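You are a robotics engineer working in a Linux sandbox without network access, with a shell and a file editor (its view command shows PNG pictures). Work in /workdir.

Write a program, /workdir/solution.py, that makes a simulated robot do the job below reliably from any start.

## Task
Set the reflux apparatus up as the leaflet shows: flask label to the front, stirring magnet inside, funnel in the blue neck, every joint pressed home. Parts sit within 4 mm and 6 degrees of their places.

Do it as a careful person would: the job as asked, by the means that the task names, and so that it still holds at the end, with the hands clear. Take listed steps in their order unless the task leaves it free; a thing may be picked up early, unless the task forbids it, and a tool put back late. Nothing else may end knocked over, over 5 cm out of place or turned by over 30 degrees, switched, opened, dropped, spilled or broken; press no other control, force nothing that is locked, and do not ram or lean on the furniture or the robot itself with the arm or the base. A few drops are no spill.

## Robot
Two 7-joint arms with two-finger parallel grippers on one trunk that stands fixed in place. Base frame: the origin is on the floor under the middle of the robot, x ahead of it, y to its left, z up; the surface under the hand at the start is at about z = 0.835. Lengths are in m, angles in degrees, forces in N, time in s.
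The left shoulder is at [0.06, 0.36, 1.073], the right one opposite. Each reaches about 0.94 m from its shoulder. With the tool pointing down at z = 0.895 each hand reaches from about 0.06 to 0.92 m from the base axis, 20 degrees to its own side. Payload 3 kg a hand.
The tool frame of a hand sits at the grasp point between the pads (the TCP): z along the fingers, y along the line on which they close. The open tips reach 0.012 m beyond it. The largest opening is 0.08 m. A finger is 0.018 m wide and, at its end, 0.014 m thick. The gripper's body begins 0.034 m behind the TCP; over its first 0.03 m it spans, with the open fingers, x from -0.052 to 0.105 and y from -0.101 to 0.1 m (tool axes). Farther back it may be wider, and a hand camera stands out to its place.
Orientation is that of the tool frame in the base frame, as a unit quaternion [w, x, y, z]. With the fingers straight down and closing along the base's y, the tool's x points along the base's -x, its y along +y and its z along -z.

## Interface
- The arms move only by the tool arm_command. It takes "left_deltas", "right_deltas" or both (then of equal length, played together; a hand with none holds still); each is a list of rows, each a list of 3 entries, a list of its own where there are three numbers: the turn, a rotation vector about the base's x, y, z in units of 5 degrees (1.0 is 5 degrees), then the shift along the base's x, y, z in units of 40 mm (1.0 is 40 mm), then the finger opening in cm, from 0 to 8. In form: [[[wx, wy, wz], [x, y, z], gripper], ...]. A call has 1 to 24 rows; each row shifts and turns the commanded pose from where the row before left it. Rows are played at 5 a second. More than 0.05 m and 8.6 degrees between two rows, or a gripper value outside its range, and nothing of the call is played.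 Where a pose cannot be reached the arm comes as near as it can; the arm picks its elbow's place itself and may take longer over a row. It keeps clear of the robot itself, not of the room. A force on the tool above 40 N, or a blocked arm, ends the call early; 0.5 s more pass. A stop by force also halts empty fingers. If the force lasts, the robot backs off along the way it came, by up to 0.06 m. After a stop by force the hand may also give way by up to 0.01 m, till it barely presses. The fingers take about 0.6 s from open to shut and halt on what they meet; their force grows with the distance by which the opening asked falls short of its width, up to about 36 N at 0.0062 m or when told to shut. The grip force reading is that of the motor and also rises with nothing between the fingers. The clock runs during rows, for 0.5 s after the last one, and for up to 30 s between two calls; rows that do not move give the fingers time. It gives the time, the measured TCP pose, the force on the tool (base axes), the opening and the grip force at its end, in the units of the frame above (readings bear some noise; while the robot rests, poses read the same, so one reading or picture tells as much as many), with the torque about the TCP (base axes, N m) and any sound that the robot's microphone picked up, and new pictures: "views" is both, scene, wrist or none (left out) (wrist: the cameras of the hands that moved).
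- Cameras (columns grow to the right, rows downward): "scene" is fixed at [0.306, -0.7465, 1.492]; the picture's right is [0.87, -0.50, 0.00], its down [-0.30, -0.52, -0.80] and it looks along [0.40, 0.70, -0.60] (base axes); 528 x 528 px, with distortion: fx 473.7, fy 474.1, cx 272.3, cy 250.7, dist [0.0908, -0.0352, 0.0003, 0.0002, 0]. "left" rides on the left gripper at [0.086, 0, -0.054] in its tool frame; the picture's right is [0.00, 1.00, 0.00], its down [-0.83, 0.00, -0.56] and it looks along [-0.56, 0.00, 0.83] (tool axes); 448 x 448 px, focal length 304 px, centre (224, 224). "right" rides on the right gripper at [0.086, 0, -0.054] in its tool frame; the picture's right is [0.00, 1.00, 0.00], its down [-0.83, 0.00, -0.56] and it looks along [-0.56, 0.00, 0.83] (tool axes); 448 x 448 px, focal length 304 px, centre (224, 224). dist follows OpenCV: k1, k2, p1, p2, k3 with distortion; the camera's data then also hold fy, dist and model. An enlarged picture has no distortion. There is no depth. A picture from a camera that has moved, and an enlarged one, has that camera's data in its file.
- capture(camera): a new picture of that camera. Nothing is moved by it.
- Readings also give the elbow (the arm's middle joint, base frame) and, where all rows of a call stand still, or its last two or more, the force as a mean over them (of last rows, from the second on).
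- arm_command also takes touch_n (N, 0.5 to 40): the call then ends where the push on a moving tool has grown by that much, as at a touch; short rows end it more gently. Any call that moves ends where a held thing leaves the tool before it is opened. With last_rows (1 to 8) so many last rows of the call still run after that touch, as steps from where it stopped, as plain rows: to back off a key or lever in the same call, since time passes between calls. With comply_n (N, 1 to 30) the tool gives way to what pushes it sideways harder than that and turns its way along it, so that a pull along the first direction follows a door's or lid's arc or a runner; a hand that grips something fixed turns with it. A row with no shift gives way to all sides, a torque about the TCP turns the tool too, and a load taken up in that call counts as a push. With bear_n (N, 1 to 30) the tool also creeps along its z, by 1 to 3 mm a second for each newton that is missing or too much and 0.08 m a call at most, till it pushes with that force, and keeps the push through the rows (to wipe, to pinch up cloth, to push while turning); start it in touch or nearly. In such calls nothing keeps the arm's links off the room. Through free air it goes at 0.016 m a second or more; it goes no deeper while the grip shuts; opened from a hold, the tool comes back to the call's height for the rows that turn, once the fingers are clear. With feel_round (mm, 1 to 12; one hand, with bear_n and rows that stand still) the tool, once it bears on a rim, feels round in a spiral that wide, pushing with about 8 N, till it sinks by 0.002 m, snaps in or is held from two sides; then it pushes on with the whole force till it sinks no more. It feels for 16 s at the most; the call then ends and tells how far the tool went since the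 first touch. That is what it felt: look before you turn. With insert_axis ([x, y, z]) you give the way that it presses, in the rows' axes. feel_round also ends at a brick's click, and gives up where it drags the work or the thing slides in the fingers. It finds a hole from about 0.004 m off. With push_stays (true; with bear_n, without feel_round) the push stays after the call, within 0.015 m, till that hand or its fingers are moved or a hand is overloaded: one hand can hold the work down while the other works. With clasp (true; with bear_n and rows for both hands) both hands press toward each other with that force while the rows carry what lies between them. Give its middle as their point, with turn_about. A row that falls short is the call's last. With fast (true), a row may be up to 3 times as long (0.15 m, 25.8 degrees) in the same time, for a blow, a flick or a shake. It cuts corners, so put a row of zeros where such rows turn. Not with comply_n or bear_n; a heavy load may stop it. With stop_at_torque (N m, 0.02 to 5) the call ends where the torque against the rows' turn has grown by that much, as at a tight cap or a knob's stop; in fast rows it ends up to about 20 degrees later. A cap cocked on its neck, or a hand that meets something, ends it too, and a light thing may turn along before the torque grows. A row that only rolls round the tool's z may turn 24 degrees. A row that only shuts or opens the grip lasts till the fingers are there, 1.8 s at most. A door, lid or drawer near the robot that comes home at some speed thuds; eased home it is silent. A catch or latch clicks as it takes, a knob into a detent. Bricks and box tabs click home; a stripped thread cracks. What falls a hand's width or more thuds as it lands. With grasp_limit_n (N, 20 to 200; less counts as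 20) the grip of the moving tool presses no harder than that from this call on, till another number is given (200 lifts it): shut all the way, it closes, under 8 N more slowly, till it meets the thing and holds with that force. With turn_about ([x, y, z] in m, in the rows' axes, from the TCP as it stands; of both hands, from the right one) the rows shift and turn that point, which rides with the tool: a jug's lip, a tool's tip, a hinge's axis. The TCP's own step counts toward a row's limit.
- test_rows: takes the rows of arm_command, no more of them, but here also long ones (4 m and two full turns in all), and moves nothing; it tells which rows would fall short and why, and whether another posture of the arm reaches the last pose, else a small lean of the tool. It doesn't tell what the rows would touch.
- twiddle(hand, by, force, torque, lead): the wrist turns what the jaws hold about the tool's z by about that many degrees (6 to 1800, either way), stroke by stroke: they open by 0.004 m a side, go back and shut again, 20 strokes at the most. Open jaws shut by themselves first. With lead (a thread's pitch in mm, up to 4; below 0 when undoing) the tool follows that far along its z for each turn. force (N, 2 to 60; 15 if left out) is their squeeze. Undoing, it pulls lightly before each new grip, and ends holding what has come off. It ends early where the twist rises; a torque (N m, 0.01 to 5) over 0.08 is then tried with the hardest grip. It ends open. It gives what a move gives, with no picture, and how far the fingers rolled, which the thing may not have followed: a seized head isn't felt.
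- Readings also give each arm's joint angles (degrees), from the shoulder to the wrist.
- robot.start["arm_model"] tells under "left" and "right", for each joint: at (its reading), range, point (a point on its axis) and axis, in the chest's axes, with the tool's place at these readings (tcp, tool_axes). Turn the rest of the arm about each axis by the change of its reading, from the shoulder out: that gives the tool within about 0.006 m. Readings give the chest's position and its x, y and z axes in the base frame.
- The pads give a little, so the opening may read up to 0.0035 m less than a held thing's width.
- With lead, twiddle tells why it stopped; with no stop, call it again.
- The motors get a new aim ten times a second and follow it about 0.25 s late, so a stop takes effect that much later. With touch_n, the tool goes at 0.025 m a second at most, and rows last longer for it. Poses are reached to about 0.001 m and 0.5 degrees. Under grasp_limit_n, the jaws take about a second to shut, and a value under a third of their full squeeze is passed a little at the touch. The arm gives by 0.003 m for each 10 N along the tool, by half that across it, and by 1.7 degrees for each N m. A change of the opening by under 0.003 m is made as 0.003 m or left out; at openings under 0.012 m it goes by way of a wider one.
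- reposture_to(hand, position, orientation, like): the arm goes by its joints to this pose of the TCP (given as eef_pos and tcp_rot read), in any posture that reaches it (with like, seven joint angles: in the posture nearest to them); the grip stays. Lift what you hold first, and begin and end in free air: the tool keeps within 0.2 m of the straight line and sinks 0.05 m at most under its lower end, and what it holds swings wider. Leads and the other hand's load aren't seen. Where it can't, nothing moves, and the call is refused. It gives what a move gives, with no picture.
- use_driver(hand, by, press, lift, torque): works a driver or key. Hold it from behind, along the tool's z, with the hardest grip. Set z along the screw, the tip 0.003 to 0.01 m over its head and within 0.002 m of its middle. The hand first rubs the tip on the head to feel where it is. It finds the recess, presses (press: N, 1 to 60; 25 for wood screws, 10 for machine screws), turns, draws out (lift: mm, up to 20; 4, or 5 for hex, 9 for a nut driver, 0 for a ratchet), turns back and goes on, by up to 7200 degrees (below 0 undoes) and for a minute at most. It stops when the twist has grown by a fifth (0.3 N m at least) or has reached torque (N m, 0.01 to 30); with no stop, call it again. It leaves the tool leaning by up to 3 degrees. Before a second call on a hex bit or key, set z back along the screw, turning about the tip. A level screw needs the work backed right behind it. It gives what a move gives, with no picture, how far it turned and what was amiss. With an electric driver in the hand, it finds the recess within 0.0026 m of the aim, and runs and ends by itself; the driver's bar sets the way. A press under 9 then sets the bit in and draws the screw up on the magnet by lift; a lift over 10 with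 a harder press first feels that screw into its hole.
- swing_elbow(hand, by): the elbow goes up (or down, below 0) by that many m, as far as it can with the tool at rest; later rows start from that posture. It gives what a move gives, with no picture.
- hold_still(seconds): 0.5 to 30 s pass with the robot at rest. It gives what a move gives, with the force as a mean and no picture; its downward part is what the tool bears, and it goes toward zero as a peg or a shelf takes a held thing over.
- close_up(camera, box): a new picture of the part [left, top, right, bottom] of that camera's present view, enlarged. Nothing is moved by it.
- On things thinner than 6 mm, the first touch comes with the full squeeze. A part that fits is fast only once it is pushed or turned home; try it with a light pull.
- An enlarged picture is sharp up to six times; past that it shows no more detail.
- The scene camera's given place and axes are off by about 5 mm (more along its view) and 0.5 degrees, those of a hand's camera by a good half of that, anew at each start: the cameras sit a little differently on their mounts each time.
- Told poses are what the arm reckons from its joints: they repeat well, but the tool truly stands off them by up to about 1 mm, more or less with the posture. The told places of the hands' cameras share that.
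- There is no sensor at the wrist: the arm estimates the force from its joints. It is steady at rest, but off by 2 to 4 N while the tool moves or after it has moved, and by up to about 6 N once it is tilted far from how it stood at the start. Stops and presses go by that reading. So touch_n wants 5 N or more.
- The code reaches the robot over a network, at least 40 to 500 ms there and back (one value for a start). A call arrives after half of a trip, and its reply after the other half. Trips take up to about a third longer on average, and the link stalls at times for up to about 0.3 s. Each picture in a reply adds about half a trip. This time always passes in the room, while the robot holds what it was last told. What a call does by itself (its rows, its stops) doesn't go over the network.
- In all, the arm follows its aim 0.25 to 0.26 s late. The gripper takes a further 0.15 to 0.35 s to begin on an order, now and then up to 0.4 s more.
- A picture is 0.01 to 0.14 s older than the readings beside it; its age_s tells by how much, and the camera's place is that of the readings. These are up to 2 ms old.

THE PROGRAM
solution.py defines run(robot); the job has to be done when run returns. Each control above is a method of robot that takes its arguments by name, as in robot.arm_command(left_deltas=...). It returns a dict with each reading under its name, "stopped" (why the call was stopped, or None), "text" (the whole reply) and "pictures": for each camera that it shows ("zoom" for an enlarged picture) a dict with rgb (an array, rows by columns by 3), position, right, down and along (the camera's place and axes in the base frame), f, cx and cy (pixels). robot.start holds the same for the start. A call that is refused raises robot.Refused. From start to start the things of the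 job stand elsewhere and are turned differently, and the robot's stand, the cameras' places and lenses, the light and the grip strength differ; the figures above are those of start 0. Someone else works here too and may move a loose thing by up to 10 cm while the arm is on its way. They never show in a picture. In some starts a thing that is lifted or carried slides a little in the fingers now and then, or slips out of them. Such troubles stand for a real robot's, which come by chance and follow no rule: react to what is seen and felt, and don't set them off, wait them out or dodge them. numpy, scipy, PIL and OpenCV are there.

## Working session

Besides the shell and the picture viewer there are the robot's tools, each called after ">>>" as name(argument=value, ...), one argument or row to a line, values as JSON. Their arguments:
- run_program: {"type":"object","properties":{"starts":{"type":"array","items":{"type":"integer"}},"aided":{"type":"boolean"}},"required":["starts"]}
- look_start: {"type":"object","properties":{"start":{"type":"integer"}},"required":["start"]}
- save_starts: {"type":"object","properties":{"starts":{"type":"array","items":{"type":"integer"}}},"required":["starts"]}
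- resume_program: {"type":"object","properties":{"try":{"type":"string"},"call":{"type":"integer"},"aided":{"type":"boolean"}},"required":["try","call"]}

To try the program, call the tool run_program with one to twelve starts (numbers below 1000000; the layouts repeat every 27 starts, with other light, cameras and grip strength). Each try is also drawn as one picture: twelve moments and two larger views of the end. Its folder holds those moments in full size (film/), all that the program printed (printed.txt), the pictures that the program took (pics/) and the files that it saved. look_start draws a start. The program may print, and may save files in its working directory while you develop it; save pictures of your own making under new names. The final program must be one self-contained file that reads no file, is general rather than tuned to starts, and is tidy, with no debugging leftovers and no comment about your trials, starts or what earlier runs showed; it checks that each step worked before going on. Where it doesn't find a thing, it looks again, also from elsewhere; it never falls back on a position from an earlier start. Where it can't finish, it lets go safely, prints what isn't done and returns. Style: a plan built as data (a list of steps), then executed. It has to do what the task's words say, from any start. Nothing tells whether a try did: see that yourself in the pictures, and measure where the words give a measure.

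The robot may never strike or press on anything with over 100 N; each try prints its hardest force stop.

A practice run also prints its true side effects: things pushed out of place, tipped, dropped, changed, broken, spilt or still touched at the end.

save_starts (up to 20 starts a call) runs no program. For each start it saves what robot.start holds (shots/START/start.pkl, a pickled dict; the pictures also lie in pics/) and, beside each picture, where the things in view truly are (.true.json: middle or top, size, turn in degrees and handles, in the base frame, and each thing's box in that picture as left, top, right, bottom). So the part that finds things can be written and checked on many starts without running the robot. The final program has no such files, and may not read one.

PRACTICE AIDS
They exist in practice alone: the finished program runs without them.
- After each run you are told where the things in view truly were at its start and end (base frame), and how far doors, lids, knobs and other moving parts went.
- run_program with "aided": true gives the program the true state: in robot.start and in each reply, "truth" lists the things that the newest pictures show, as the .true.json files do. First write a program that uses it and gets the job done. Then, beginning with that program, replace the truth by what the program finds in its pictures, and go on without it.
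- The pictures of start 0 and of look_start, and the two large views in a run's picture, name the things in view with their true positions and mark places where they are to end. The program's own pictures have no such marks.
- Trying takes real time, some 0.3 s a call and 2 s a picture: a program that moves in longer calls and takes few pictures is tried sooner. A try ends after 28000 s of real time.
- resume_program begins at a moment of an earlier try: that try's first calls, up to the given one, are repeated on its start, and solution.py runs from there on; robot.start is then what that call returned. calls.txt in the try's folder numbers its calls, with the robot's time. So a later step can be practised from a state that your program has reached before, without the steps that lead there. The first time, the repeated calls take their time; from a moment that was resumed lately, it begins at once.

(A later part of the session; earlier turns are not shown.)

```bash
cd /workdir; cat src/b_parts.py; cat src/f_world.py
```

```text
# ---------------------------------------------------------------- the parts, the room and the hands

class Part:
    """A part of the apparatus. Its z axis points up and its x axis to the front when it is in place.

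    host, seat: the part that takes it and its origin there; dip: how far it goes in;
    period: the turn after which it looks the same (0 for round); lying: the tilts of its axis on the counter;
    grips: (point, radius) of the round places to take it by; spare: more such places, good only for moving it;
    anchors: (material, points) to search from; spurs: adds to a shape what sticks out and shows the part's turn;
    pointer: a point just over that.
    """

    def __init__(self, body, host=None, seat=(0, 0, 0), dip=21, period=0, lying=(90,), grips=(), spare=(), anchors=(),
                 spurs=None, pointer=None):
        self.body, self.host, self.period, self.lying = body, host, period, lying
        self.shape, self.spurs = (spurs(copy.deepcopy(body)), spurs(Shape())) if spurs else (body, None)
        self.pointer = pointer and np.multiply(pointer, MM)
        self.seat, self.dip = frame(p=np.multiply(seat, MM)), dip * MM
        self.grips, self.spare = ([(np.multiply(point, MM), radius * MM) for point, radius in places]
                                  for places in (grips, spare))
        self.anchors = [(material, np.reshape(points, (-1, 3)) * MM) for material, points in anchors]


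def on_axis(radius, *heights):
    return [((0, 0, z), radius) for z in heights]


def small_cone(material):
    return 0, 21, 5.8, 7.0, material


def with_socket(shape, top, base=(0, 0)):
    return shape.ring((*base, top), 7.3, GLASS, WHITE)


def block_shape():
    shape = Shape().lathe([(0, 34.5, 68, 68, NOTHING), (34.5, 35.5, 68, 68, WHITE)]).ring((0, 0, 35.5), 50.2, GREY, WHITE)
    shape.lathe([(0, 36, 11.2, 11.2, NOTHING), (36, 37, 11.2, 11.2, WHITE)], (57.9, 52.2, 0))
    for angle in (45, 135, 225, 315):
        shape.box((52, -6.5, 35), (54, 6.5, 58), NOTHING, turn(EZ, angle))
    return shape.bore([(7, 18, 29, 41.4), (18, 28, 41.4, 47.5), (28, 36, 47.5, 50.3), (36, 80, 50.3, 50.3)])


def flask_shape():
    arc = np.radians(np.linspace(-56.8, 73, 12))
    z, r = 43.5 + 52 * np.sin(arc), 52 * np.cos(arc)
    shape = Shape().lathe([(z[k], z[k + 1], r[k], r[k + 1], GLASS) for k in range(11)])
    shape.lathe([(93, 106, 15, 15, GLASS), (106, 135.5, 15, 15, WHITE)]).ring((0, 0, 135.5), 13.0, GLASS, WHITE)
    for y, band in ((-38, BLUE), (38, RED)):
        shape.lathe([(70, 98.5, 9.9, 9.9, GLASS), (98.5, 105.7, 9.9, 9.9, WHITE), (105.7, 119.7, 10.1, 10.1, band),
                     (119.7, 122.7, 9.9, 9.9, WHITE)], (0, y, 0))
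        with_socket(shape, 122.7, (0, y))
    return shape


def necks_shape():
    shape = Shape().lathe([(93, 135.5, 15, 15, GLASS)])
    return shape.lathe([(80, 123, 10, 10, GLASS)], (0, 38, 0)).lathe([(80, 123, 10, 10, GLASS)], (0, -38, 0))


def funnel_shape():
    shape = Shape().lathe([small_cone(WHITE), (21, 24, 9.3, 9.3, GLASS), (24, 28, 9.3, 5, GLASS), (28, 49, 5, 5, GLASS),
                           (49, 62, 5, 15, GLASS), (62, 107, 15, 15, GLASS), (107, 115, 15, 10, GLASS),
                           (115, 139, 10, 10, WHITE)])
    return with_socket(shape, 139)


def with_tap(shape):
    return shape.lathe([(-12, 12, 4.5, 4.5, WHITE)], (0, 0, 38.5), EX).box((12, -10, 36.2), (20, 10, 40.8), BLUE)


def condenser_shape():
    shape = Shape().lathe([(0, 26.5, 10.4, 11.75, WHITE), (26.5, 29, 14.3, 14.3, GLASS), (29, 34, 14.3, 8.7, GLASS),
                           (34, 40, 8.7, 8.7, GLASS), (40, 48, 8.7, 14.9, GLASS), (48, 135, 14.9, 14.9, GLASS),
                           (135, 143, 14.9, 10, GLASS), (143, 167, 10, 10, WHITE)])
    return with_socket(shape, 167)


def with_nipples(shape):
    for z in (58.6, 124.5):
        shape.lathe([(14, 32.7, 3.7, 3.7, WHITE)], (0, 0, z), -EX)
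    return shape


def stopper_shape():
    shape = Shape().lathe([small_cone(BLUE)])
    for angle in (22.5, 67.5, 112.5, 157.5):
        shape.box((-11.1, -4.6, 21), (11.1, 4.6, 35), BLUE, turn(EZ, angle))
    return shape


def thermometer_shape():
    shape = Shape().lathe([(0, 3, 1.3, 3, RED), (3, 7.5, 3, 3.1, RED), (7.5, 171.5, 3.2, 3.2, YELLOW),
                           (171.5, 173, 3.2, 1.5, GLASS)])
    for angle in (30, 90, 150):
        shape.box((-6, -3.46, 128), (6, 3.46, 139.5), YELLOW, turn(EZ, angle))
    return shape


def sleeve_shape():
    shape = Shape().lathe([(0, 18.4, 10.2, 10.2, RED)])
    return shape.ring((0, 0, 16.3), 3.5, BLACK, RED).ring((0, 0, 0), 6.9, BLACK, RED, -EZ)


def drying_tube_shape():
    return with_socket(Shape().lathe([
        (0, 20.5, 5.8, 7, WHITE), (20.5, 23.5, 9.5, 9.5, GLASS), (23.5, 27, 9.5, 5, GLASS), (27, 33.5, 5, 12, GLASS),
        (33.5, 61, 11.8, 11.8, ORANGE), (61, 67, 12, 10, GLASS), (67, 91, 10.1, 10.1, WHITE)]), 91)


def bung_shape():
    return Shape().lathe([small_cone(GREEN), (21, 34, 10.5, 10.5, GREEN), (34, 35, 10.5, 9.5, GREEN), (35, 43, 3, 3, WHITE)])


def adaptor_shape():
    shape = Shape().lathe([small_cone(WHITE), (21, 39, 10.3, 10.3, WHITE), (39, 47, 6.6, 6.6, WHITE)])
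    return shape.ring((0, 0, 47), 3.6, GLASS, WHITE)


def dial_shape():
    shape = Shape().lathe([(0, 3, 0.5, 2, STEEL), (3, 80, 2, 2, STEEL), (80, 83, 3, 16, STEEL), (83, 94, 16, 16, STEEL)])
    return shape.ring((0, 0, 94), 14.5, WHITE, STEEL)


def magnet_shape():
    return Shape().lathe([(-9.4, -7.2, 3, 5.2, WHITE), (-7.2, 7.2, 5.2, 5.2, WHITE), (7.2, 9.4, 5.2, 3, WHITE)])


def along(*heights):
    return np.outer(heights, EZ)


# In the order of the search: what is easiest to tell comes first.
PARTS = {
    "block": Part(block_shape(), period=360),
    "flask": Part(flask_shape(), "block", (0, 0, 8), 36, 360, (92,),
                  grips=on_axis(15, 124, 130) + [((0, y, 112), 10) for y in (-38, 38)],
                  anchors=[(RED, (0, 38, 113)), (BLUE, (0, -38, 113))]),
    "drying tube": Part(drying_tube_shape(), "condenser", (0, 0, 146),
                        grips=on_axis(12, 48) + on_axis(10, 81), spare=on_axis(6.4, 9), anchors=[(ORANGE, along(47))]),
    "thermometer": Part(thermometer_shape(), "sleeve", (0, 0, -109.6), 128, 60, (92,),
                        grips=on_axis(3.2, 153, 161), spare=on_axis(3.2, 45, 75, 105),
                        anchors=[(YELLOW, along(*range(44, 170, 10)))]),
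    "bung": Part(bung_shape(), "drying tube", (0, 0, 70), lying=(77, 90),
                 grips=on_axis(10.5, 28, 31.5, 35), spare=on_axis(6.4, 9), anchors=[(GREEN, along(26))]),
    "stopper": Part(stopper_shape(), "funnel", (0, 0, 118), period=45, lying=(73, 90),
                    grips=on_axis(11.6, 28, 31.5, 35), spare=on_axis(6.4, 9), anchors=[(BLUE, along(26))]),
    "sleeve": Part(sleeve_shape(), "adaptor", (0, 0, 39), 8, grips=on_axis(10.2, 10, 13.5), anchors=[(RED, along(9))]),
    "condenser": Part(condenser_shape(), "flask", (0, 0, 109), 26.5, 360,
                      grips=on_axis(14.9, 77, 92, 107) + on_axis(10, 157), spare=on_axis(11.1, 13),
                      anchors=[(GLASS, along(*range(10, 160, 12)))], spurs=with_nipples, pointer=(-27, 0, 63)),
    "funnel": Part(funnel_shape(), "flask", (0, -38, 101.3), period=360,
                   grips=on_axis(15, 75, 95) + on_axis(10, 129), spare=on_axis(6.4, 9),
                   anchors=[(GLASS, along(*range(58, 135, 10))), (BLUE, (16, 0, 38.5))], spurs=with_tap, pointer=(16, 0, 42)),
    "adaptor": Part(adaptor_shape(), "flask", (0, 38, 101.3),
                    grips=on_axis(10.3, 31.5, 35), spare=on_axis(6.4, 9), anchors=[(WHITE, along(20, 29))]),
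    "dial": Part(dial_shape(), "block", (57.9, 52.2, 4), 33, lying=(92,),
                 grips=on_axis(16, 88.5, 91), spare=on_axis(2, 14, 32, 50, 68), anchors=[(STEEL, along(*range(16, 92, 8)))]),
    "magnet": Part(magnet_shape(), "flask", (0, 0, 148), 0, grips=on_axis(5, 0), anchors=[(WHITE, along(0))]),
}

# The room's frame has its origin on the counter under the middle of the long rack.
RACKS = (((0, 0), (22, 130), 28), ((110, 0), (30, 120), 33), ((110, 590), (70, 22), 50))
RACK_HOLES = ([(0, y, 7.2, 28) for y in (0, 50, 100)]
              + [(110, -80, 7.2, 33), (110, 0, 12, 33), (110, 80, 7.2, 33), (151, 591, 3.6, 50), (70, 591, 2.4, 50)])
COUNTER_FRONT, COUNTER_END = -87 * MM, -206 * MM


def racks_shape():
    shape = Shape()
    for (x, y), (a, b), height in RACKS:
        shape.box((x - a, y - b, 0), (x + a, y + b, height), NOTHING)
        shape.border(np.array([(x - a, y - b, height), (x + a, y - b, height), (x + a, y + b, height),
                               (x - a, y + b, height)], float), GREY, NOTHING)
    for x, y, radius, height in RACK_HOLES:
        shape.bore([(3, height + 20, radius, radius)], (x, y, 0))
    return shape


def leaflet_shape():
    lean = turn(EY, 35)
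    shape = Shape().box((0, -210, 0), (4, 210, 322), NOTHING, lean, (-95, 0, 3))
    corners = np.array([(0, -210, 0), (0, 210, 0), (0, 210, 322), (0, -210, 322)]) @ lean.T + (-95, 0, 3)
    return shape.border(corners, WHITE, NOTHING, -lean[:, 0])


FURNITURE = {
    "counter": Shape().box((COUNTER_FRONT / MM, COUNTER_END / MM, -835), (600, 1500, 0), NOTHING),
    "racks": racks_shape(),
    "balance": Shape().box((50, 745, 0), (360, 1045, 170), NOTHING),
    "shelf": Shape().box((235, -260, 470), (600, 1500, 560), NOTHING).box((560, -600, 0), (700, 1500, 900), NOTHING),
}
LEAFLET, NECKS = leaflet_shape(), necks_shape()

MOUNT = frame(axes_from([-0.5626, 0, 0.8267], EY), [0.086, 0, -0.054])
PAD, TIP = 3 * MM, 12 * MM
BETWEEN_PADS = np.array([(x, 0, z) for x in (-8, -4, 0, 4, 8) for z in (-5, -1, 3, 7, 11)]) * MM
PALM = [((-21, -101, -50), (21, 101, -34)), ((-26, -101, -70), (26, 101, -50)), ((-32, -101, -104), (32, 101, -70)),
        ((-52, -18, -84), (-20, 18, -47)), ((28, -8, -108), (72, 8, -76)), ((-26, -92, -155), (26, 92, -112))]
CAMERA_BOX = ((73, -14, -86), (113, 14, -49))
FINGER = [((-8.7, 0, -6), (8.7, 14.4, 11)), ((-6, 0, 11), (6, 14, 12)), ((-10, 0, -34), (10, 14.4, -6)),
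          ((-10.5, 14.4, -34), (10.5, 26.5, -21))]
FINGER_LINES = [((8.5, 9.45, -4), (8.5, 9.45, 8), EX, -EY, BLACK, GREY),
                ((-7.5, 8.04, -5.65), (7.5, 8.04, -5.65), (0.5, 0, -1), EZ, BLACK, GREY),
                ((8.5, 14.25, -4), (8.5, 14.25, 8), EX, -EY, GREY, NOTHING),
                ((8.5, 0, 9.85), (8.5, 8, 9.85), EX, -EZ, BLACK, NOTHING)]


@functools.cache
def hand_shape(opening_mm, body=True):
    """The gripper in its tool frame, or its fingers alone."""
    shape = Shape()
    for (low, high), side in itertools.product(FINGER, (1, -1)):
        shape.box(np.add(low, (0, opening_mm / 2, 0)) * (1, side, 1),
                  np.add(high, (0, opening_mm / 2, 0)) * (1, side, 1), NOTHING)
    for side in (1, -1):
        shape.box((-10, 0, -19), (10, -10 * side, 0), NOTHING, turn(EX, 35 * side), (0, side * (opening_mm / 2 + 15.7), -5.5))
    if body:
        for low, high in [*PALM, CAMERA_BOX]:
            shape.box(low, high, NOTHING)
        shape.lathe([(-240, -104, 46, 46, NOTHING)])
    return shape


# ---------------------------------------------------------------- the world and collisions

def clusters(points, count):
    """Points in groups of equal size, each led by its most central one, and the groups' radii."""
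    groups = [points]
    while len(groups) < count:
        groups = [half for group in groups
                  for half in np.array_split(group[np.argsort(group[:, np.ptp(group, axis=0).argmax()])], 2)]
    groups = [group[np.argsort(norm(group - group.mean(0)))] for group in groups]
    groups = np.array([np.resize(group, (len(groups[0]), 3)) for group in groups])
    return groups, norm(groups - groups[:, :1]).max(1)


def hand_clusters():
    """Points on the shut fingers and on the rest of the gripper: groups, radii, margins and how they open."""
    finger, whole = hand_shape(2, False).skin(0.007), hand_shape(0).skin(0.014)
    finger, reach = clusters(finger[finger[:, 1] > 0] - EY * MM, 8)
    body, radii = clusters(whole[whole[:, 2] < -33.5 * MM], 32)
    size = max(finger.shape[1], body.shape[1])
    groups = np.array([np.resize(group, (size, 3)) for group in [*finger, *(finger * (1, -1, 1)), *body]])
    return groups, np.r_[reach, reach, radii], np.repeat([0, 0, 6 * MM], [8, 8, 32]), np.repeat([0.5, -0.5, 0], [8, 8, 32])


HAND_POINTS, HAND_RADII, HAND_MARGINS, HAND_SPREAD = hand_clusters()


class Balls:
    """A shape made of balls, in the base frame."""

    def __init__(self, centres, radii):
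        self.centres, self.radii = centres, radii
        self.bounds = (centres - radii[:, None]).min(0), (centres + radii[:, None]).max(0)
        self.middle, self.extent = np.mean(self.bounds, 0), norm(self.bounds[1] - self.bounds[0]) / 2

    def distance(self, points):
        squares = dot(points, points)[:, None] - 2 * points @ self.centres.T + dot(self.centres, self.centres)
        return (np.sqrt(np.maximum(squares, 0)) - self.radii).min(1)

    def cast(self, origin, rays):
        along = rays @ (self.centres - origin).T
        inside = self.radii ** 2 - dot(self.centres - origin, self.centres - origin) + along ** 2
        return np.where((inside > 0) & (along > 0), along - np.sqrt(abs(inside)), 9.0).min(1), None


class World:
    """What is known of the room: each thing's shape and pose."""

    def __init__(self, things=()):
        self.things = dict(things)

    def put(self, name, T):
        self.things[name] = (PARTS[name].shape, T)

    def pose(self, name):
        return self.things[name][1]

    def skin(self, name):
        return apply(self.pose(name), self.things[name][0].skin(0.008))

    def without(self, *names):
        return World({name: thing for name, thing in self.things.items() if name not in names})

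    def only(self, *names):
        return World({name: self.things[name] for name in names})

    def plus(self, name, T):
        return World({**self.things, name: (PARTS[name].shape, T)})

    def joined(self, things):
        return World({**self.things, **things})

    def clearance(self, points, radii=0.0, cap=0.03):
        """The least gap between the things and each set of balls; the last axis but one runs over a set."""
        flat = points.reshape(-1, 3)
        radii = np.broadcast_to(radii, points.shape[:-1]).ravel()
        gap = np.full(len(flat), cap)
        if len(flat) == 0:
            return np.zeros(points.shape[:-2])
        columns, reach = np.ascontiguousarray(flat.T), radii.max() + cap
        for shape, T in self.things.values():
            middle, half = apply(T, shape.middle), abs(T[:3, :3]) @ (shape.bounds[1] - shape.middle) + reach
            near = np.flatnonzero(abs(columns[2] - middle[2]) < half[2])
            for k in (1, 0):
                near = near[abs(columns[k, near] - middle[k]) < half[k]]
            if len(near):
                gap[near] = np.minimum(gap[near], shape.distance(apply(inverse(T), flat[near])) - radii[near])
        return gap.reshape(points.shape[:-1]).min(-1)

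    def misfit(self, name, T):
        """How far a pose is from resting on something: 0 if it just touches, 0.1 for each 4 mm afloat or sunk."""
        skin = apply(T, PARTS[name].shape.skin(0.005))
        afloat, sunk = self.without(name, "leaflet", "shelf", "balance").clearance(skin), -self.without(name).clearance(skin)
        return max(afloat - 2 * MM, sunk - 2 * MM, 0) * 25

    def hand_gap(self, tools, openings, cap=0.02):
        """How far the gripper stays from the things at each pose; its body is given 6 mm more than the fingers."""
        openings = np.broadcast_to(openings, len(tools))
        if len(tools) > 400:
            return np.concatenate([self.hand_gap(tools[k:k + 400], openings[k:k + 400], cap) for k in range(0, len(tools), 400)])
        spread = (openings[:, None] * HAND_SPREAD)[..., None] * EY
        heads = apply(tools, HAND_POINTS[:, 0] + spread)[:, :, None]
        rough = self.clearance(heads, (HAND_RADII + HAND_MARGINS)[:, None], cap)
        gap = np.minimum((rough + HAND_RADII + (rough >= cap)).min(1, initial=cap), cap)
        n, k = np.nonzero((rough < gap[:, None]) & (gap[:, None] > -5 * MM))
        np.minimum.at(gap, n, self.clearance(apply(tools[n], HAND_POINTS[k] + spread[n, k, None]), HAND_MARGINS[k, None], cap))
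        return gap
```

```bash
cd /workdir; cat src/d_find.py
```

```text
# ---------------------------------------------------------------- finding things

# Each hue's direction (degrees) in the plane of log(r/g) and log(g/b), its tolerance, and how vivid it is at least.
HUES = {RED: (5, 16, 0.45), ORANGE: (47, 16, 0.2), YELLOW: (85, 14, 0.27), GREEN: (148, 25, 0.45), BLUE: (238, 28, 0.35)}
LIGHT = GLASS


def ramp(values, low, high):
    return np.clip((values - low) / (high - low), 0, 1)


def smooth_level(grey, mask):
    """The smooth brightness of a face, fitted past what lies on it."""
    v, u = np.nonzero(mask)
    x, y = (u - u.mean()) / 100, (v - v.mean()) / 100
    terms = np.stack([x ** i * y ** j for i in range(4) for j in range(4 - i)], 1)
    values, level = grey[mask], np.full(len(u), np.median(grey[mask]))
    for width in (25, 12, 6):
        weight = 1 / (1 + ((values - level) / width) ** 4)
        normal = (terms.T * weight) @ terms + np.diag([0.0] + [1e-3 * len(u)] * 9)
        level = terms @ np.linalg.solve(normal, terms.T @ (weight * values))
    return level


class Tints:
    """For each pixel of a view, how much it speaks for (100) or against (-100) each material; 0 where it cannot tell."""

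    def __init__(self, view, known):
        self.view, n = view, view.size
        rgb = cv2.GaussianBlur(view.rgb.astype(np.float32), (0, 0), 0.7)
        grey = rgb.mean(2)
        plain = (np.ptp(rgb, axis=2) < 0.4 * grey) & (grey > 70) & (rgb.max(2) < 250)
        if plain.sum() > 500:
            rgb /= np.median(rgb[plain] / grey[plain, None], 0)
        red, green, blue = np.moveaxis(np.log(rgb + 12), 2, 0)
        hue, vivid = np.degrees(np.arctan2(green - blue, red - green)), np.hypot(green - blue, red - green)
        self.rays = view.rays(np.stack(np.meshgrid(*[np.arange(1, n, 2.0)] * 2), -1))
        self.depth = np.full(self.rays.shape[:2], 9.0)
        ground = cv2.resize(self.trace_room(known), (n, n), interpolation=cv2.INTER_NEAREST)
        floor = cv2.morphologyEx(cv2.blur(grey, (3, 3)), cv2.MORPH_OPEN, np.ones((n // 10,) * 2))
        excess = grey - cv2.blur(np.minimum(floor, 75), (15, 15))
        light, white = ramp(excess, 22, 52), ramp(excess, 40, 100)
        tells = (ground > 0) & (cv2.erode(ground, np.ones((5, 5))) == cv2.dilate(ground, np.ones((5, 5))))
        for face in np.unique(ground[tells & (ground > 1)]):
            on = tells & (ground == face)
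            level = smooth_level(grey, on)
            white[on] = np.where(level > 240, 0.5, 0.15 + 0.85 * ramp(grey[on] - level, 5, 20))
            light[on] = np.maximum(white[on], 0.25 + 0.25 * ramp(level - grey[on], 8, 20))
        self.maps = np.zeros((n, n, STEEL + 1), np.float32)
        hued = np.zeros((n, n), np.float32)
        for material, (angle, tolerance, least) in HUES.items():
            like = ramp(abs(wrap(hue - angle)), 1.4 * tolerance, tolerance) * ramp(vivid, 0.7 * least, 1.1 * least)
            like *= ramp(rgb.max(2), 45, 60)
            self.maps[..., material] = np.maximum(2 * like - 1, light * 0.5 - 1) * (ground > 0)
            hued = np.maximum(hued, like)
        self.maps[..., WHITE] = ((2 * white - 1) * (1 - hued) - 0.3 * hued) * tells
        self.maps[..., LIGHT] = ((2 * light - 1) * (1 - hued) - 0.3 * hued) * tells
        self.maps[..., STEEL] = cv2.dilate(self.maps[..., LIGHT], np.ones((3, 3)))
        self.maps[..., NOTHING] = (1 - 2 * np.maximum(light, hued)) * tells
        self.maps = (100 * self.maps).astype(np.int8)
        for shape, T in view.screens:
            self.explain(shape, T)

    def cast(self, shape, T):
        """The distance to a placed shape along the ray of every second pixel."""
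        corners = apply(T, list(itertools.product(*np.transpose(shape.bounds))))
        pixels, depth = self.view.project(corners)
        low, high = np.zeros(2, int), np.array(self.depth.shape)
        if depth.min() > 0.02:
            low, high = (np.clip(edge, 0, high).astype(int) for edge in (pixels.min(0) / 2, pixels.max(0) / 2 + 1))
        window, reach = np.s_[low[1]:high[1], low[0]:high[0]], np.full(self.depth.shape, 9.0)
        rays = self.rays[window]
        if rays.size:
            eye = apply(inverse(T), self.view.eye)
            reach[window] = shape.cast(eye, rays.reshape(-1, 3) @ T[:3, :3])[0].reshape(rays.shape[:2])
        return reach

    def trace_room(self, known):
        """Number the ground behind each pixel: 1 for the counter, from 2 on for the racks' faces, else 0."""
        grounds = np.full(self.depth.shape, not known, np.uint8)
        for name, (shape, T) in known.items():
            if name in PARTS:
                continue
            reach = self.cast(shape, T)
            nearer = reach < self.depth
            self.depth[nearer] = reach[nearer]
            at = apply(inverse(T), self.view.eye + self.rays[nearer] * reach[nearer, None]) / MM
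            ground = (name == "counter") * (at[:, 2] > -0.5)
            if name == "racks":
                ground = np.zeros(len(at), int)
                for k, (middle, half, height) in enumerate(RACKS):
                    gap = np.c_[abs(at[:, :2] - middle) - half, at[:, 2] - height]
                    on = (gap < 1).all(1)
                    screw = (gap[:, :2] > -11).all(1) & (gap[:, 2] > -0.5)
                    ground[on] = np.where(screw, 0, 2 + 3 * k + gap.argmax(1))[on]
                for x, y, radius, _ in RACK_HOLES:
                    ground[np.hypot(at[:, 0] - x, at[:, 1] - y) < radius + 1] = 1
            grounds[nearer] = ground
        return grounds

    def explain(self, shape, T, own=()):
        """Take the pixels that a thing covers out of the search, but for hues that are not its own."""
        reach = self.cast(shape, T)
        self.depth = np.minimum(self.depth, reach)
        covered = cv2.resize((reach < 9).astype(np.uint8), self.maps.shape[:2], interpolation=cv2.INTER_NEAREST)
        covered = cv2.dilate(covered, np.ones((4, 4))) > 0
        self.maps[covered] *= (self.maps[covered] > 0) & [m in HUES and m not in own for m in range(STEEL + 1)]

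    def at(self, points, materials):
        """How much the pixels of points speak for their materials, from -1 to 1."""
        view = self.view
        x, y, z = (view.pose[:3, :3].T @ points.reshape(-1, 3).T - (view.eye @ view.pose[:3, :3])[:, None]).astype(np.float32)
        scale = np.float32(view.f) / np.maximum(z, np.float32(0.03))
        u, v = (np.clip(w * scale + np.float32(c), 0, view.size - 1).astype(np.int32) for w, c in zip((x, y), view.centre))
        seen = (z > 0.03) & (np.minimum(u, v) > 0) & (np.maximum(u, v) < view.size - 1)
        seen &= np.sqrt(x * x + y * y + z * z) < self.depth.take((v >> 1) * len(self.depth) + (u >> 1)) + 6 * MM
        cells = ((v * view.size + u) * self.maps.shape[2]).reshape(points.shape[:-1]) + materials
        return self.maps.take(cells) * seen.reshape(cells.shape) * np.float32(0.01)


@functools.cache
def spine(shape):
    """A few points well inside a shape, and their materials."""
    rows = []
    for cone in shape.cones:
        count = int(round(cone[6] / (6 * MM)))
        rows += [[*(cone[:3] + cone[3:6] * cone[6] * (k + 0.5) / count), cone[9]] for k in range(count)]
    rows = np.array(rows + [[*T[:3, 3], material] for T, _, material in shape.boxes[:1]])
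    rows = rows[np.unique(np.linspace(0, len(rows) - 1, 8).astype(int))]
    return rows[:, :3], rows[:, 3].astype(int)


@functools.cache
def probes(shape, count=160):
    """Pairs of points just outside and just inside a shape, with their normals and the materials within."""
    rng, skin = np.random.default_rng(0), shape.skin(0.002)
    points = skin[rng.integers(len(skin), size=4000)] + 4 * MM * unit(rng.standard_normal((4000, 3)))
    points = points[shape.distance(points) > 1.5 * MM]
    normals = unit(np.stack([shape.distance(points + d) - shape.distance(points - d) for d in np.eye(3) * MM], 1))
    surface = points - normals * shape.distance(points)[:, None]
    features, chosen = np.c_[surface / shape.extent, 0.4 * normals], [0]
    gaps = np.full(len(points), np.inf)
    for _ in range(count - 1):
        gaps = np.minimum(gaps, norm(features - features[chosen[-1]]))
        chosen.append(gaps.argmax())
    surface, normals = surface[chosen], normals[chosen]
    inner = surface - 2 * MM * normals
    materials = np.array([shape.cast(p + 3 * MM * n, -n[None])[1][0] for p, n in zip(inner, normals)])
    kept = materials != NOTHING
    return (surface + 2.5 * MM * normals)[kept], inner[kept], normals[kept], materials[kept]


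@functools.cache
def orientations(name, level):
    """The orientations in which a part rests on a level face, or those of all kinds, and its lowest point in each."""
    part = PARTS[name]
    k = np.arange(int(250 + 6000 * part.shape.extent * (name != "flask"))) + 0.5
    z = 1 - 2 * k / len(k)
    ways = np.c_[np.sqrt(1 - z * z) * np.cos(2.4 * k), np.sqrt(1 - z * z) * np.sin(2.4 * k), z]
    if level:
        ways = turn(EZ, np.arange(0, 360, 6 if part.shape.extent > 0.04 else 12)) @ turn(EY, part.lying[0]) @ EZ
    rolls = turn(EZ, np.arange(0, 360, 360 if part.period < 360 else 22.5 if name == "flask" else 90))
    spins = turn(EZ, np.arange(0, 360, 15 if part.period == 360 else 360))
    turns = np.vstack([*(axes_from(way, EZ) @ rolls for way in ways), spins, spins @ turn(EX, 180)])
    return turns, (turns[:, 2] @ part.shape.skin(0.005).T).min(1)


def ground_height(point):
    """How far over the counter the level face under a point of the room's frame lies."""
    return MM * max(height * (abs(point[:2] / MM - middle) < half).all() for middle, half, height in RACKS)


class Search:
    """The search for things in a set of views, in a world of things that are known already."""

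    def __init__(self, views, world):
        self.views, self.world = views, world
        self.tints = [Tints(view, world.things) for view in views]
        self.rng = np.random.default_rng(1)
        for name in world.things:
            if name in PARTS:
                self.explain(name)

    def explain(self, name):
        shape, T = self.world.things[name]
        own = {*shape.cones[:, 9], *(box[2] for box in shape.boxes), *([BLUE] if name == "block" else [])}
        for tints in self.tints:
            tints.explain(shape, T, own)

    def near(self, point, border=-30):
        """The views that have this point in them, the nearest first."""
        return sorted((t for t in self.tints if t.view.sees(np.array([point]), border=border, screened=False)[0]),
                      key=lambda t: norm(t.view.eye - point))

    def anchors(self, material, count, region):
        """The places at which the most views show this material; region is None or a point to keep near."""
        points, heights = [np.zeros((0, 3))], np.arange(4, 180, 4) * MM
        for tints in self.tints:
            inner = cv2.distanceTransform((tints.maps[..., material] > 40).astype(np.uint8), cv2.DIST_L2, 3)
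            v, u = np.nonzero((inner > 1.5) & (inner >= cv2.dilate(inner, np.ones((5, 5)))))
            pick = self.rng.permutation(len(u))[:150]
            rays = tints.view.rays(np.c_[u[pick], v[pick]] + 0.5)
            rays = rays[rays[:, 2] < -0.2]
            line = tints.view.eye + rays[:, None] * ((TABLE + heights - tints.view.eye[2]) / rays[:, 2:])[..., None]
            best = self.agreement(line, material).argmax(1) if len(rays) else []
            points.append(line[np.arange(len(rays)), best])
        points = np.vstack(points)
        if region is not None:
            points = points[norm((points - region)[:, :2]) < 0.2]
        score, chosen = self.agreement(points, material), []
        while len(chosen) < count and len(score) and score.max() > 0.25:
            chosen.append(points[score.argmax()])
            score[norm(points - chosen[-1]) < (12 if material in HUES else 20) * MM] = -1
        return chosen

    def agreement(self, points, material):
        around = np.vstack([np.zeros(3), np.eye(3), -np.eye(3)]) * 3 * MM
        values = np.array([t.at(points[..., None, :] + around[:1 if points.ndim > 2 else 7], material).mean(-1)
                           for t in self.tints])
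        return values.sum(0) / ((values != 0).sum(0) + 1.5)

    def score(self, shape, poses):
        """How well the colours in and beside the outline agree with each pose, from -1 to 1."""
        outer, inner, normals, materials = probes(shape)
        outer, inner = apply(poses, outer), apply(poses, inner)
        worth = np.where(np.isin(materials, list(HUES)), 2.0, 1.0)
        sums = np.zeros((2, 2, len(poses)))
        for tints in self.near(inner.mean((0, 1)))[:7]:
            facing = unit(apply(inverse(poses), tints.view.eye) - shape.middle) @ normals.T
            for k, (points, kinds, weight) in enumerate(((inner, materials, ramp(facing, -0.3, 0) * (1.1 - facing) * worth),
                                                         (outer, NOTHING, ramp(abs(facing), 0.4, 0.1)))):
                values = tints.at(points, kinds)
                sums[k] += [dot(weight, x) / weight.sum(1) for x in (values, values != 0)]
        sunk = np.maximum(TABLE - inner[..., 2].min(1), 0)
        return [0.6, 0.4] @ (sums[:, 0] / (sums[:, 1] + 0.8)) - sunk / (20 * MM)

    def climb(self, part, T, level):
        """Random search round a pose; a level one only slides and turns on what it lies on."""
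        shape = part.shape
        for shift in (5 * MM, 3 * MM, 1.5 * MM):
            spins = self.rng.standard_normal((160, 3)) * min(0.35, 1.5 * shift / shape.extent) * (not level, not level, 1)
            moves = self.rng.standard_normal((160, 3)) * shift * ((1, 1, 0.1) if level else 0.7)
            R = Rotation.from_rotvec(spins).as_matrix() @ T[:3, :3]
            if part.period == 360 and shape.extent < 0.095:
                R[::2] = R[::2] @ turn(EZ, self.rng.uniform(0, 360, 80))
            pivot = shape.middle * EZ
            poses = frame(R, apply(T, pivot) + moves - R @ pivot)
            poses[0] = T
            score = self.score(shape, poses)
            T = poses[score.argmax()]
        return T, score.max()

    def best_of(self, shape, poses, place):
        """Of many rough poses at a place, the best one with its score, in a list that may be empty."""
        core, materials = spine(shape)
        centres = apply(poses, core)
        kept = np.flatnonzero(centres[..., 2].min(1) > TABLE)
        if len(kept) == 0 or not self.near(place):
            return []
        rough = sum(tints.at(centres[kept], materials) for tints in self.near(place)[:8]).sum(1)
        poses = poses[kept[np.argsort(-rough)[:300]]]
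        score = self.score(shape, poses)
        return [(poses[score.argmax()], score.max())]

    def shifts(self, name, T):
        """The same for a part that has been moved along the counter from a pose."""
        shape = PARTS[name].shape
        places = grid(-0.13, 0.13, -0.13, 0.13, 0.003 + shape.extent / 30)
        drops = {0, round(TABLE - apply(T, shape.skin(0.005))[:, 2].min(), 2)}
        poses = np.vstack([frame(p=np.c_[places, np.full(len(places), drop)]) @ T for drop in drops])
        return self.best_of(shape, poses, apply(T, shape.middle))

    def guesses(self, name, level, last):
        """Rough poses of a part, level ones or any, with their scores, the best first; last: the pose near which to search."""
        part, room = PARTS[name], self.world.pose("racks")[:3, 3]
        found, region = ([], None) if last is None else (self.shifts(name, last), apply(last, part.shape.middle))
        turns, feet = orientations(name, level)
        asides = np.c_[grid(-5, 6, -5, 6, 5), np.zeros(9)] * MM if level else np.zeros((1, 3))
        for material, points in part.anchors:
            for anchor in self.anchors(material, 6 if material in HUES else 24, region):
                poses = frame(turns[:, None], anchor - points @ np.swapaxes(turns, 1, 2))
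                drops = level * (poses[..., 2, 3] + feet[:, None] - room[2] - ground_height(anchor - room))
                poses = shifted(poses, -drops[..., None] * EZ)[abs(drops) < 0.015]
                found += self.best_of(part.shape, shifted(poses[:, None], asides).reshape(-1, 4, 4), anchor)
        return distinct(part, [self.climb(part, T, level) for T, _ in distinct(part, found, 6 * MM)[:6]], 5 * MM)

    def part(self, name, last=None):
        """The best fit of a part, with its merit. Unless a level pose is sure, all others are tried too."""
        part, best, witnesses = PARTS[name], (Fit(np.eye(4)), 0.0), []
        for level in (True, False):
            guesses = self.guesses(name, level, last)
            for T in [T for T, score in guesses[:4] if score > guesses[0][1] - 0.2]:
                views = [t.view for t in self.near(apply(T, part.shape.middle), 10)[:7]]
                for start in variants(name, T):
                    fit = fit_part(name, start, views, self.world, 3 * MM)
                    if (rest := at_rest(name, fit.pose, self.world)) is not None:
                        rested = fit_resting(name, rest, views, self.world, 1.5 * MM)
                        fit = better(rested, [fit], 0.2 if name == "magnet" else 0.04)
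                    colours = self.score(part.shape, fit.pose[None])[0]
                    merit = 0.5 * (fit.quality + colours) * ramp(colours, 0, 0.12) - self.world.misfit(name, fit.pose)
                    if merit > best[1]:
                        best, witnesses = (fit, merit), views
            if best[1] > 0.64:
                break
        if witnesses:
            return best_roll(name, best[0], witnesses, self.world,
                             lambda start: refit(name, start, witnesses, self.world, 1.5 * MM)), best[1]
        return best

    def upright(self, shape, points, materials, places, yaws):
        """The place and the yaw on the counter at which points of an upright thing meet their materials best."""
        def score(poses):
            values = np.array([t.at(apply(poses, points), materials) for t in self.tints])
            return (values.sum(0) / ((values != 0).sum(0) + 1)).mean(1)
        poses = frame(p=np.c_[places, np.full(len(places), TABLE)])
        poses = poses[np.argsort(-score(poses @ frame(turn(EZ, np.median(yaws)))))[:8]]
        poses = (poses[:, None] @ frame(turn(EZ, yaws))).reshape(-1, 4, 4)
        T = poses[score(poses).argmax()]
        views = [t.view for t in self.tints]
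        others = list(self.world.things.values())
        fit = fit_pose(shape, T, views, [6 * MM, 6 * MM, 0.3 * MM], [0.02, 0.02, np.ptp(yaws[:2]) / 2 + 0.05],
                       others, step=shape.extent / 25)
        return fit_pose(shape, fit.pose, views, [2 * MM, 2 * MM, 0.3 * MM], [0.02, 0.02, np.ptp(yaws[:2]) / 4 + 0.05],
                        others, step=shape.extent / 25)

    def racks(self):
        points = [(x + a * i + 7 * i * out, y + b * j, height) for (x, y), (a, b), height in RACKS
                  for i in (-1, 1) for j in np.linspace(-0.6, 0.6, 3) for out in (-1, 1)]
        points += [(x + a * i, y + b * j + 7 * j * out, height) for (x, y), (a, b), height in RACKS
                   for i in (-0.5, 0.5) for j in (-1, 1) for out in (-1, 1)]
        return self.upright(FURNITURE["racks"], np.array(points) * MM, np.tile([LIGHT, NOTHING], len(points) // 2),
                            grid(0.5, 0.78, -0.6, -0.1, 0.008), np.zeros(2))

    def leaflet(self):
        corners, room = LEAFLET.marks[:, :3], self.world.things["racks"][1][:3, 3]
        across, up = unit(corners[1] - corners[0]), unit(corners[3] - corners[0])
        points = [corners[0] + across * d + up * 0.012 * out for d in np.linspace(0.03, 0.39, 6) for out in (1, -1)]
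        points += [corner + up * d + across * 0.012 * out * side for corner, side in zip(corners, (1, -1))
                   for d in (0.015, 0.035, 0.06) for out in (1, -1)]
        return self.upright(LEAFLET, np.array(points), np.tile([LIGHT, NOTHING], len(points) // 2),
                            room[:2] + grid(0.25, 0.48, -0.05, 0.4, 0.008), np.arange(-12, 13, 3.0))

    def block(self):
        spokes = turn(EZ, np.arange(0, 360, 30)) @ EX
        well = np.array([57.9, 52.2, 37]) + np.vstack([np.zeros(3), spokes[::2] * 7])
        points = np.vstack([spokes * 62 + (0, 0, 35.5), spokes * 76 + (0, 0, 35.5), well]) * MM
        room = self.world.things["racks"][1][:3, 3]
        fit = self.upright(PARTS["block"].shape, points, np.repeat([LIGHT, NOTHING, LIGHT], [12, 12, 7]),
                           room[:2] + grid(-0.08, 0.46, -0.2, 0.72, 0.007), np.arange(0, 360, 5.0))
        return fit, fit.quality


def grid(x0, x1, y0, y1, step):
    return np.stack(np.meshgrid(np.arange(x0, x1, step), np.arange(y0, y1, step)), -1).reshape(-1, 2)


def alike(part, A, B, within):
    """Whether two poses put both ends of a part's axis in the same places."""
    ends = np.array(part.shape.bounds) * EZ
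    return norm(apply(A, ends) - apply(B, ends)).max() < within


def distinct(part, scored, within):
    """Scored poses, the best first, without those that are like a better one."""
    kept = []
    for T, score in sorted(scored, key=lambda pair: -pair[1]):
        if not any(alike(part, T, other, within) for other, _ in kept):
            kept.append((T, score))
    return kept


def better(fit, rivals, margin):
    """A fit, or the best of its rivals if that beats it by the margin."""
    return max([fit, *rivals], key=lambda other: other.quality + margin * (other is fit))


def best_roll(name, fit, views, world, fit_from):
    """A fit, or a better one that is turned about the part's axis."""
    part = PARTS[name]
    if name == "flask":
        return better(fit, [fit_from(fit.pose @ frame(turn(EZ, roll))) for roll in (-18, -12, -6, 6, 12, 18)], 0.03)
    if not part.spurs:
        return fit

    def evidence(T):
        edges = EdgeProfiles(part.spurs, T, views, T[:3, 3], 4 * MM, 1.5 * MM, others)
        return max((edges.support(np.r_[0, 0, 0, T[:3, 2] * np.radians(roll)]) - 0.35).sum() for roll in range(-6, 7, 3))

    others = [*screens_for(name, world), (part.body, fit.pose)]
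    poses = fit.pose @ frame(turn(EZ, np.arange(0, 360, 15)))
    best = np.argmax([evidence(T) + 3 * (k == 0) for k, T in enumerate(poses)])
    fit = fit_from(poses[best]) if best else fit
    turned = fit_pose(part.spurs, fit.pose, views, 0.2 * MM, [0.05, 0.05, 5], others, fit.pose[:3, :3], np.zeros(3))
    return Fit(turned.pose if turned.quality > 0.35 else fit.pose, fit.quality, fit.by_view)


def variants(name, T):
    """A pose, and those that look much like it from afar."""
    turns = [np.eye(3), *[turn(EX, 180)] * (name in ("adaptor", "sleeve", "condenser"))]
    if name == "sleeve":
        up = axes_from(EZ, T[2, :3])
        turns += [up @ turn(axis, angle) for axis in (EX, EY) for angle in (90, -90)]
    middle = PARTS[name].shape.middle * EZ
    return [T @ frame(R, middle - R @ middle) for R in turns]


def at_rest(name, T, world):
    """The pose near this one in which the part lies or stands level on what is under it, if there is one."""
    part = PARTS[name]
    tilt, middle = angle_between(T[:3, 2], EZ), apply(T, part.shape.middle * EZ)
    level = min((0, *part.lying, 180), key=lambda t: abs(t - tilt))
    if abs(level - tilt) > (45 if name == "magnet" else np.degrees(2.5 * MM / part.shape.extent)):
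        return None
    T = turned_about(T, turn(cross(EZ, T[:3, 2] + 1e-9), level - tilt), middle)
    room = world.pose("racks")[:3, 3]
    drop = apply(T, part.shape.skin(0.005))[:, 2].min() - room[2] - ground_height(middle - room)
    return shifted(T, -drop * EZ) if abs(drop) < (4 if name == "magnet" else 3) * MM else None


def roll_error(name, tilt):
    """How far (degrees) to search a part's turn about its own axis, where its axis is known to this tilt."""
    return {0: 0.01, 45: 12, 60: 12, 360: tilt * (1 if name in ("flask", "block") else 2.5)}[PARTS[name].period]


def screens_for(name, world):
    return [thing for other, thing in world.things.items() if other not in (name, "counter", "shelf")]


def fit_part(name, T, views, world, shift, tilt=None):
    """Fit a part near a pose, free in all directions."""
    shape = PARTS[name].shape
    tilt = tilt or min(1.3 * np.degrees(shift / shape.extent), 14)
    return fit_pose(shape, T, views, shift, [tilt, tilt, roll_error(name, tilt)], screens_for(name, world),
                    T[:3, :3], shape.middle * EZ)


def fit_resting(name, T, views, world, shift):
    """Fit a part that keeps its height and its tilt."""
    shape, axes = PARTS[name].shape, axes_from(T[:3, 2], EZ)
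    tilt, upward = min(1.3 * np.degrees(shift / shape.extent), 12), axes[2] ** 2
    tilts = 0.2 * min(tilt, 4) + upward * tilt
    tilts[2] = roll_error(name, tilt)
    return fit_pose(shape, T, views, 0.5 * MM + (1 - upward) * shift, tilts, screens_for(name, world),
                    axes, shape.middle * EZ)


def fit_upright(name, T, views, others, shift):
    """Fit a part of the tower, which stays upright."""
    part = PARTS[name]
    yaw = 0.01 if name not in ("block", "flask") else 0.5 * shift / MM
    return fit_pose(part.shape, T, views, [shift, shift, 0.3 * shift], [0.01, 0.01, yaw], others, pivot=np.zeros(3))


def refit(name, T, views, world, shift):
    """Fit a part near a pose; if it lies level there, it is taken to stay so."""
    if name == "block":
        return fit_upright(name, T, views, screens_for(name, world), shift)
    rest = at_rest(name, T, world)
    return fit_part(name, T, views, world, shift) if rest is None else fit_resting(name, rest, views, world, shift)
```

```bash
cd /workdir; cat tools/sm.sh; cat tools/lg.sh; tools/sm.sh 037_start46 200 700 | cut -c1-170 | head -150
```

```text
#!/bin/bash
# sm.sh RUN [from to]: short log
W=${W:-130} tools/lg.sh "$@" | grep -vE ' refit | gw | search | host | held | sunk | inserted | lined |HEARD'
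#!/bin/bash
# brief log: lg.sh RUN [from-call to-call]
awk -v a=${2:-0} -v b=${3:-99999} '{c=substr($1,2)+0} c>=a && c<=b' runs/$1*/log.txt | sed -E 's/^\[([0-9]+) [0-9]+s c[0-9]+\]/\1/; s/  +/ /g; s/np.float64//; s/\[ /[/g' | uniq | cut -c1-${W:-130}
238 pressed [] locked 0 [] tip-seat [-0.3 1. -0.4] 0.1d
239 !! Trouble the flask does not snap home
288 pressed [] locked 0 ['flask'] tip-seat [0.4 0.4 -0.3] 0.3d
289 !! Trouble the flask does not snap home
336 pressed [] locked 0 ['flask'] tip-seat [0.7 0.1 -0.5] 0.1d
366 pressed [1] locked 1 ['flask'] 
368 press_again flask True
368 STEP dial thermometer into the block's well
368 take dial left tilt2 cost0.28 key(False, 33, 0) open52
419 STEP stirring magnet into the flask
419 take magnet right tilt0 cost1.04 key(False, 17, 0) open30
467 changed 0.079
470 STEP adaptor into the red neck
470 nudge adaptor right 1.91 5 0.0mm 60.0d
488 take adaptor right tilt0 cost0.38 key(False, 37, 0) open41
536 pressed [1] locked 2 [] tip-seat [0.3 0.3 -0.3] 0.1d
539 STEP sleeve onto the adaptor
539 take sleeve right tilt0 cost0.26 key(False, 46, 0) open40
569 !! NoWay the left hand finds no free way
572 !! NoWay the left hand finds no free way
575 !! NoWay the left hand finds no free way
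578 !! NoWay the left hand finds no free way
581 !! NoWay the left hand finds no free way
584 !! NoWay the left hand finds no free way
606 pressed [1] locked 3 [] tip-seat [0.4 -0.1 0.1] 0.2d
609 STEP stem thermometer through the sleeve
609 take thermometer left tilt14 cost0.03 key(False, 3, 0) open26
666 pressed [1, -1, 1] locked 4 [] tip-seat [-0.4 0.3 -0.3] 0.1d
669 !! Trouble a joint has not been heard to snap home
669 STEP funnel into the blue neck
669 take funnel right tilt0 cost0.12 key(False, 90, (255.0)) open40
```

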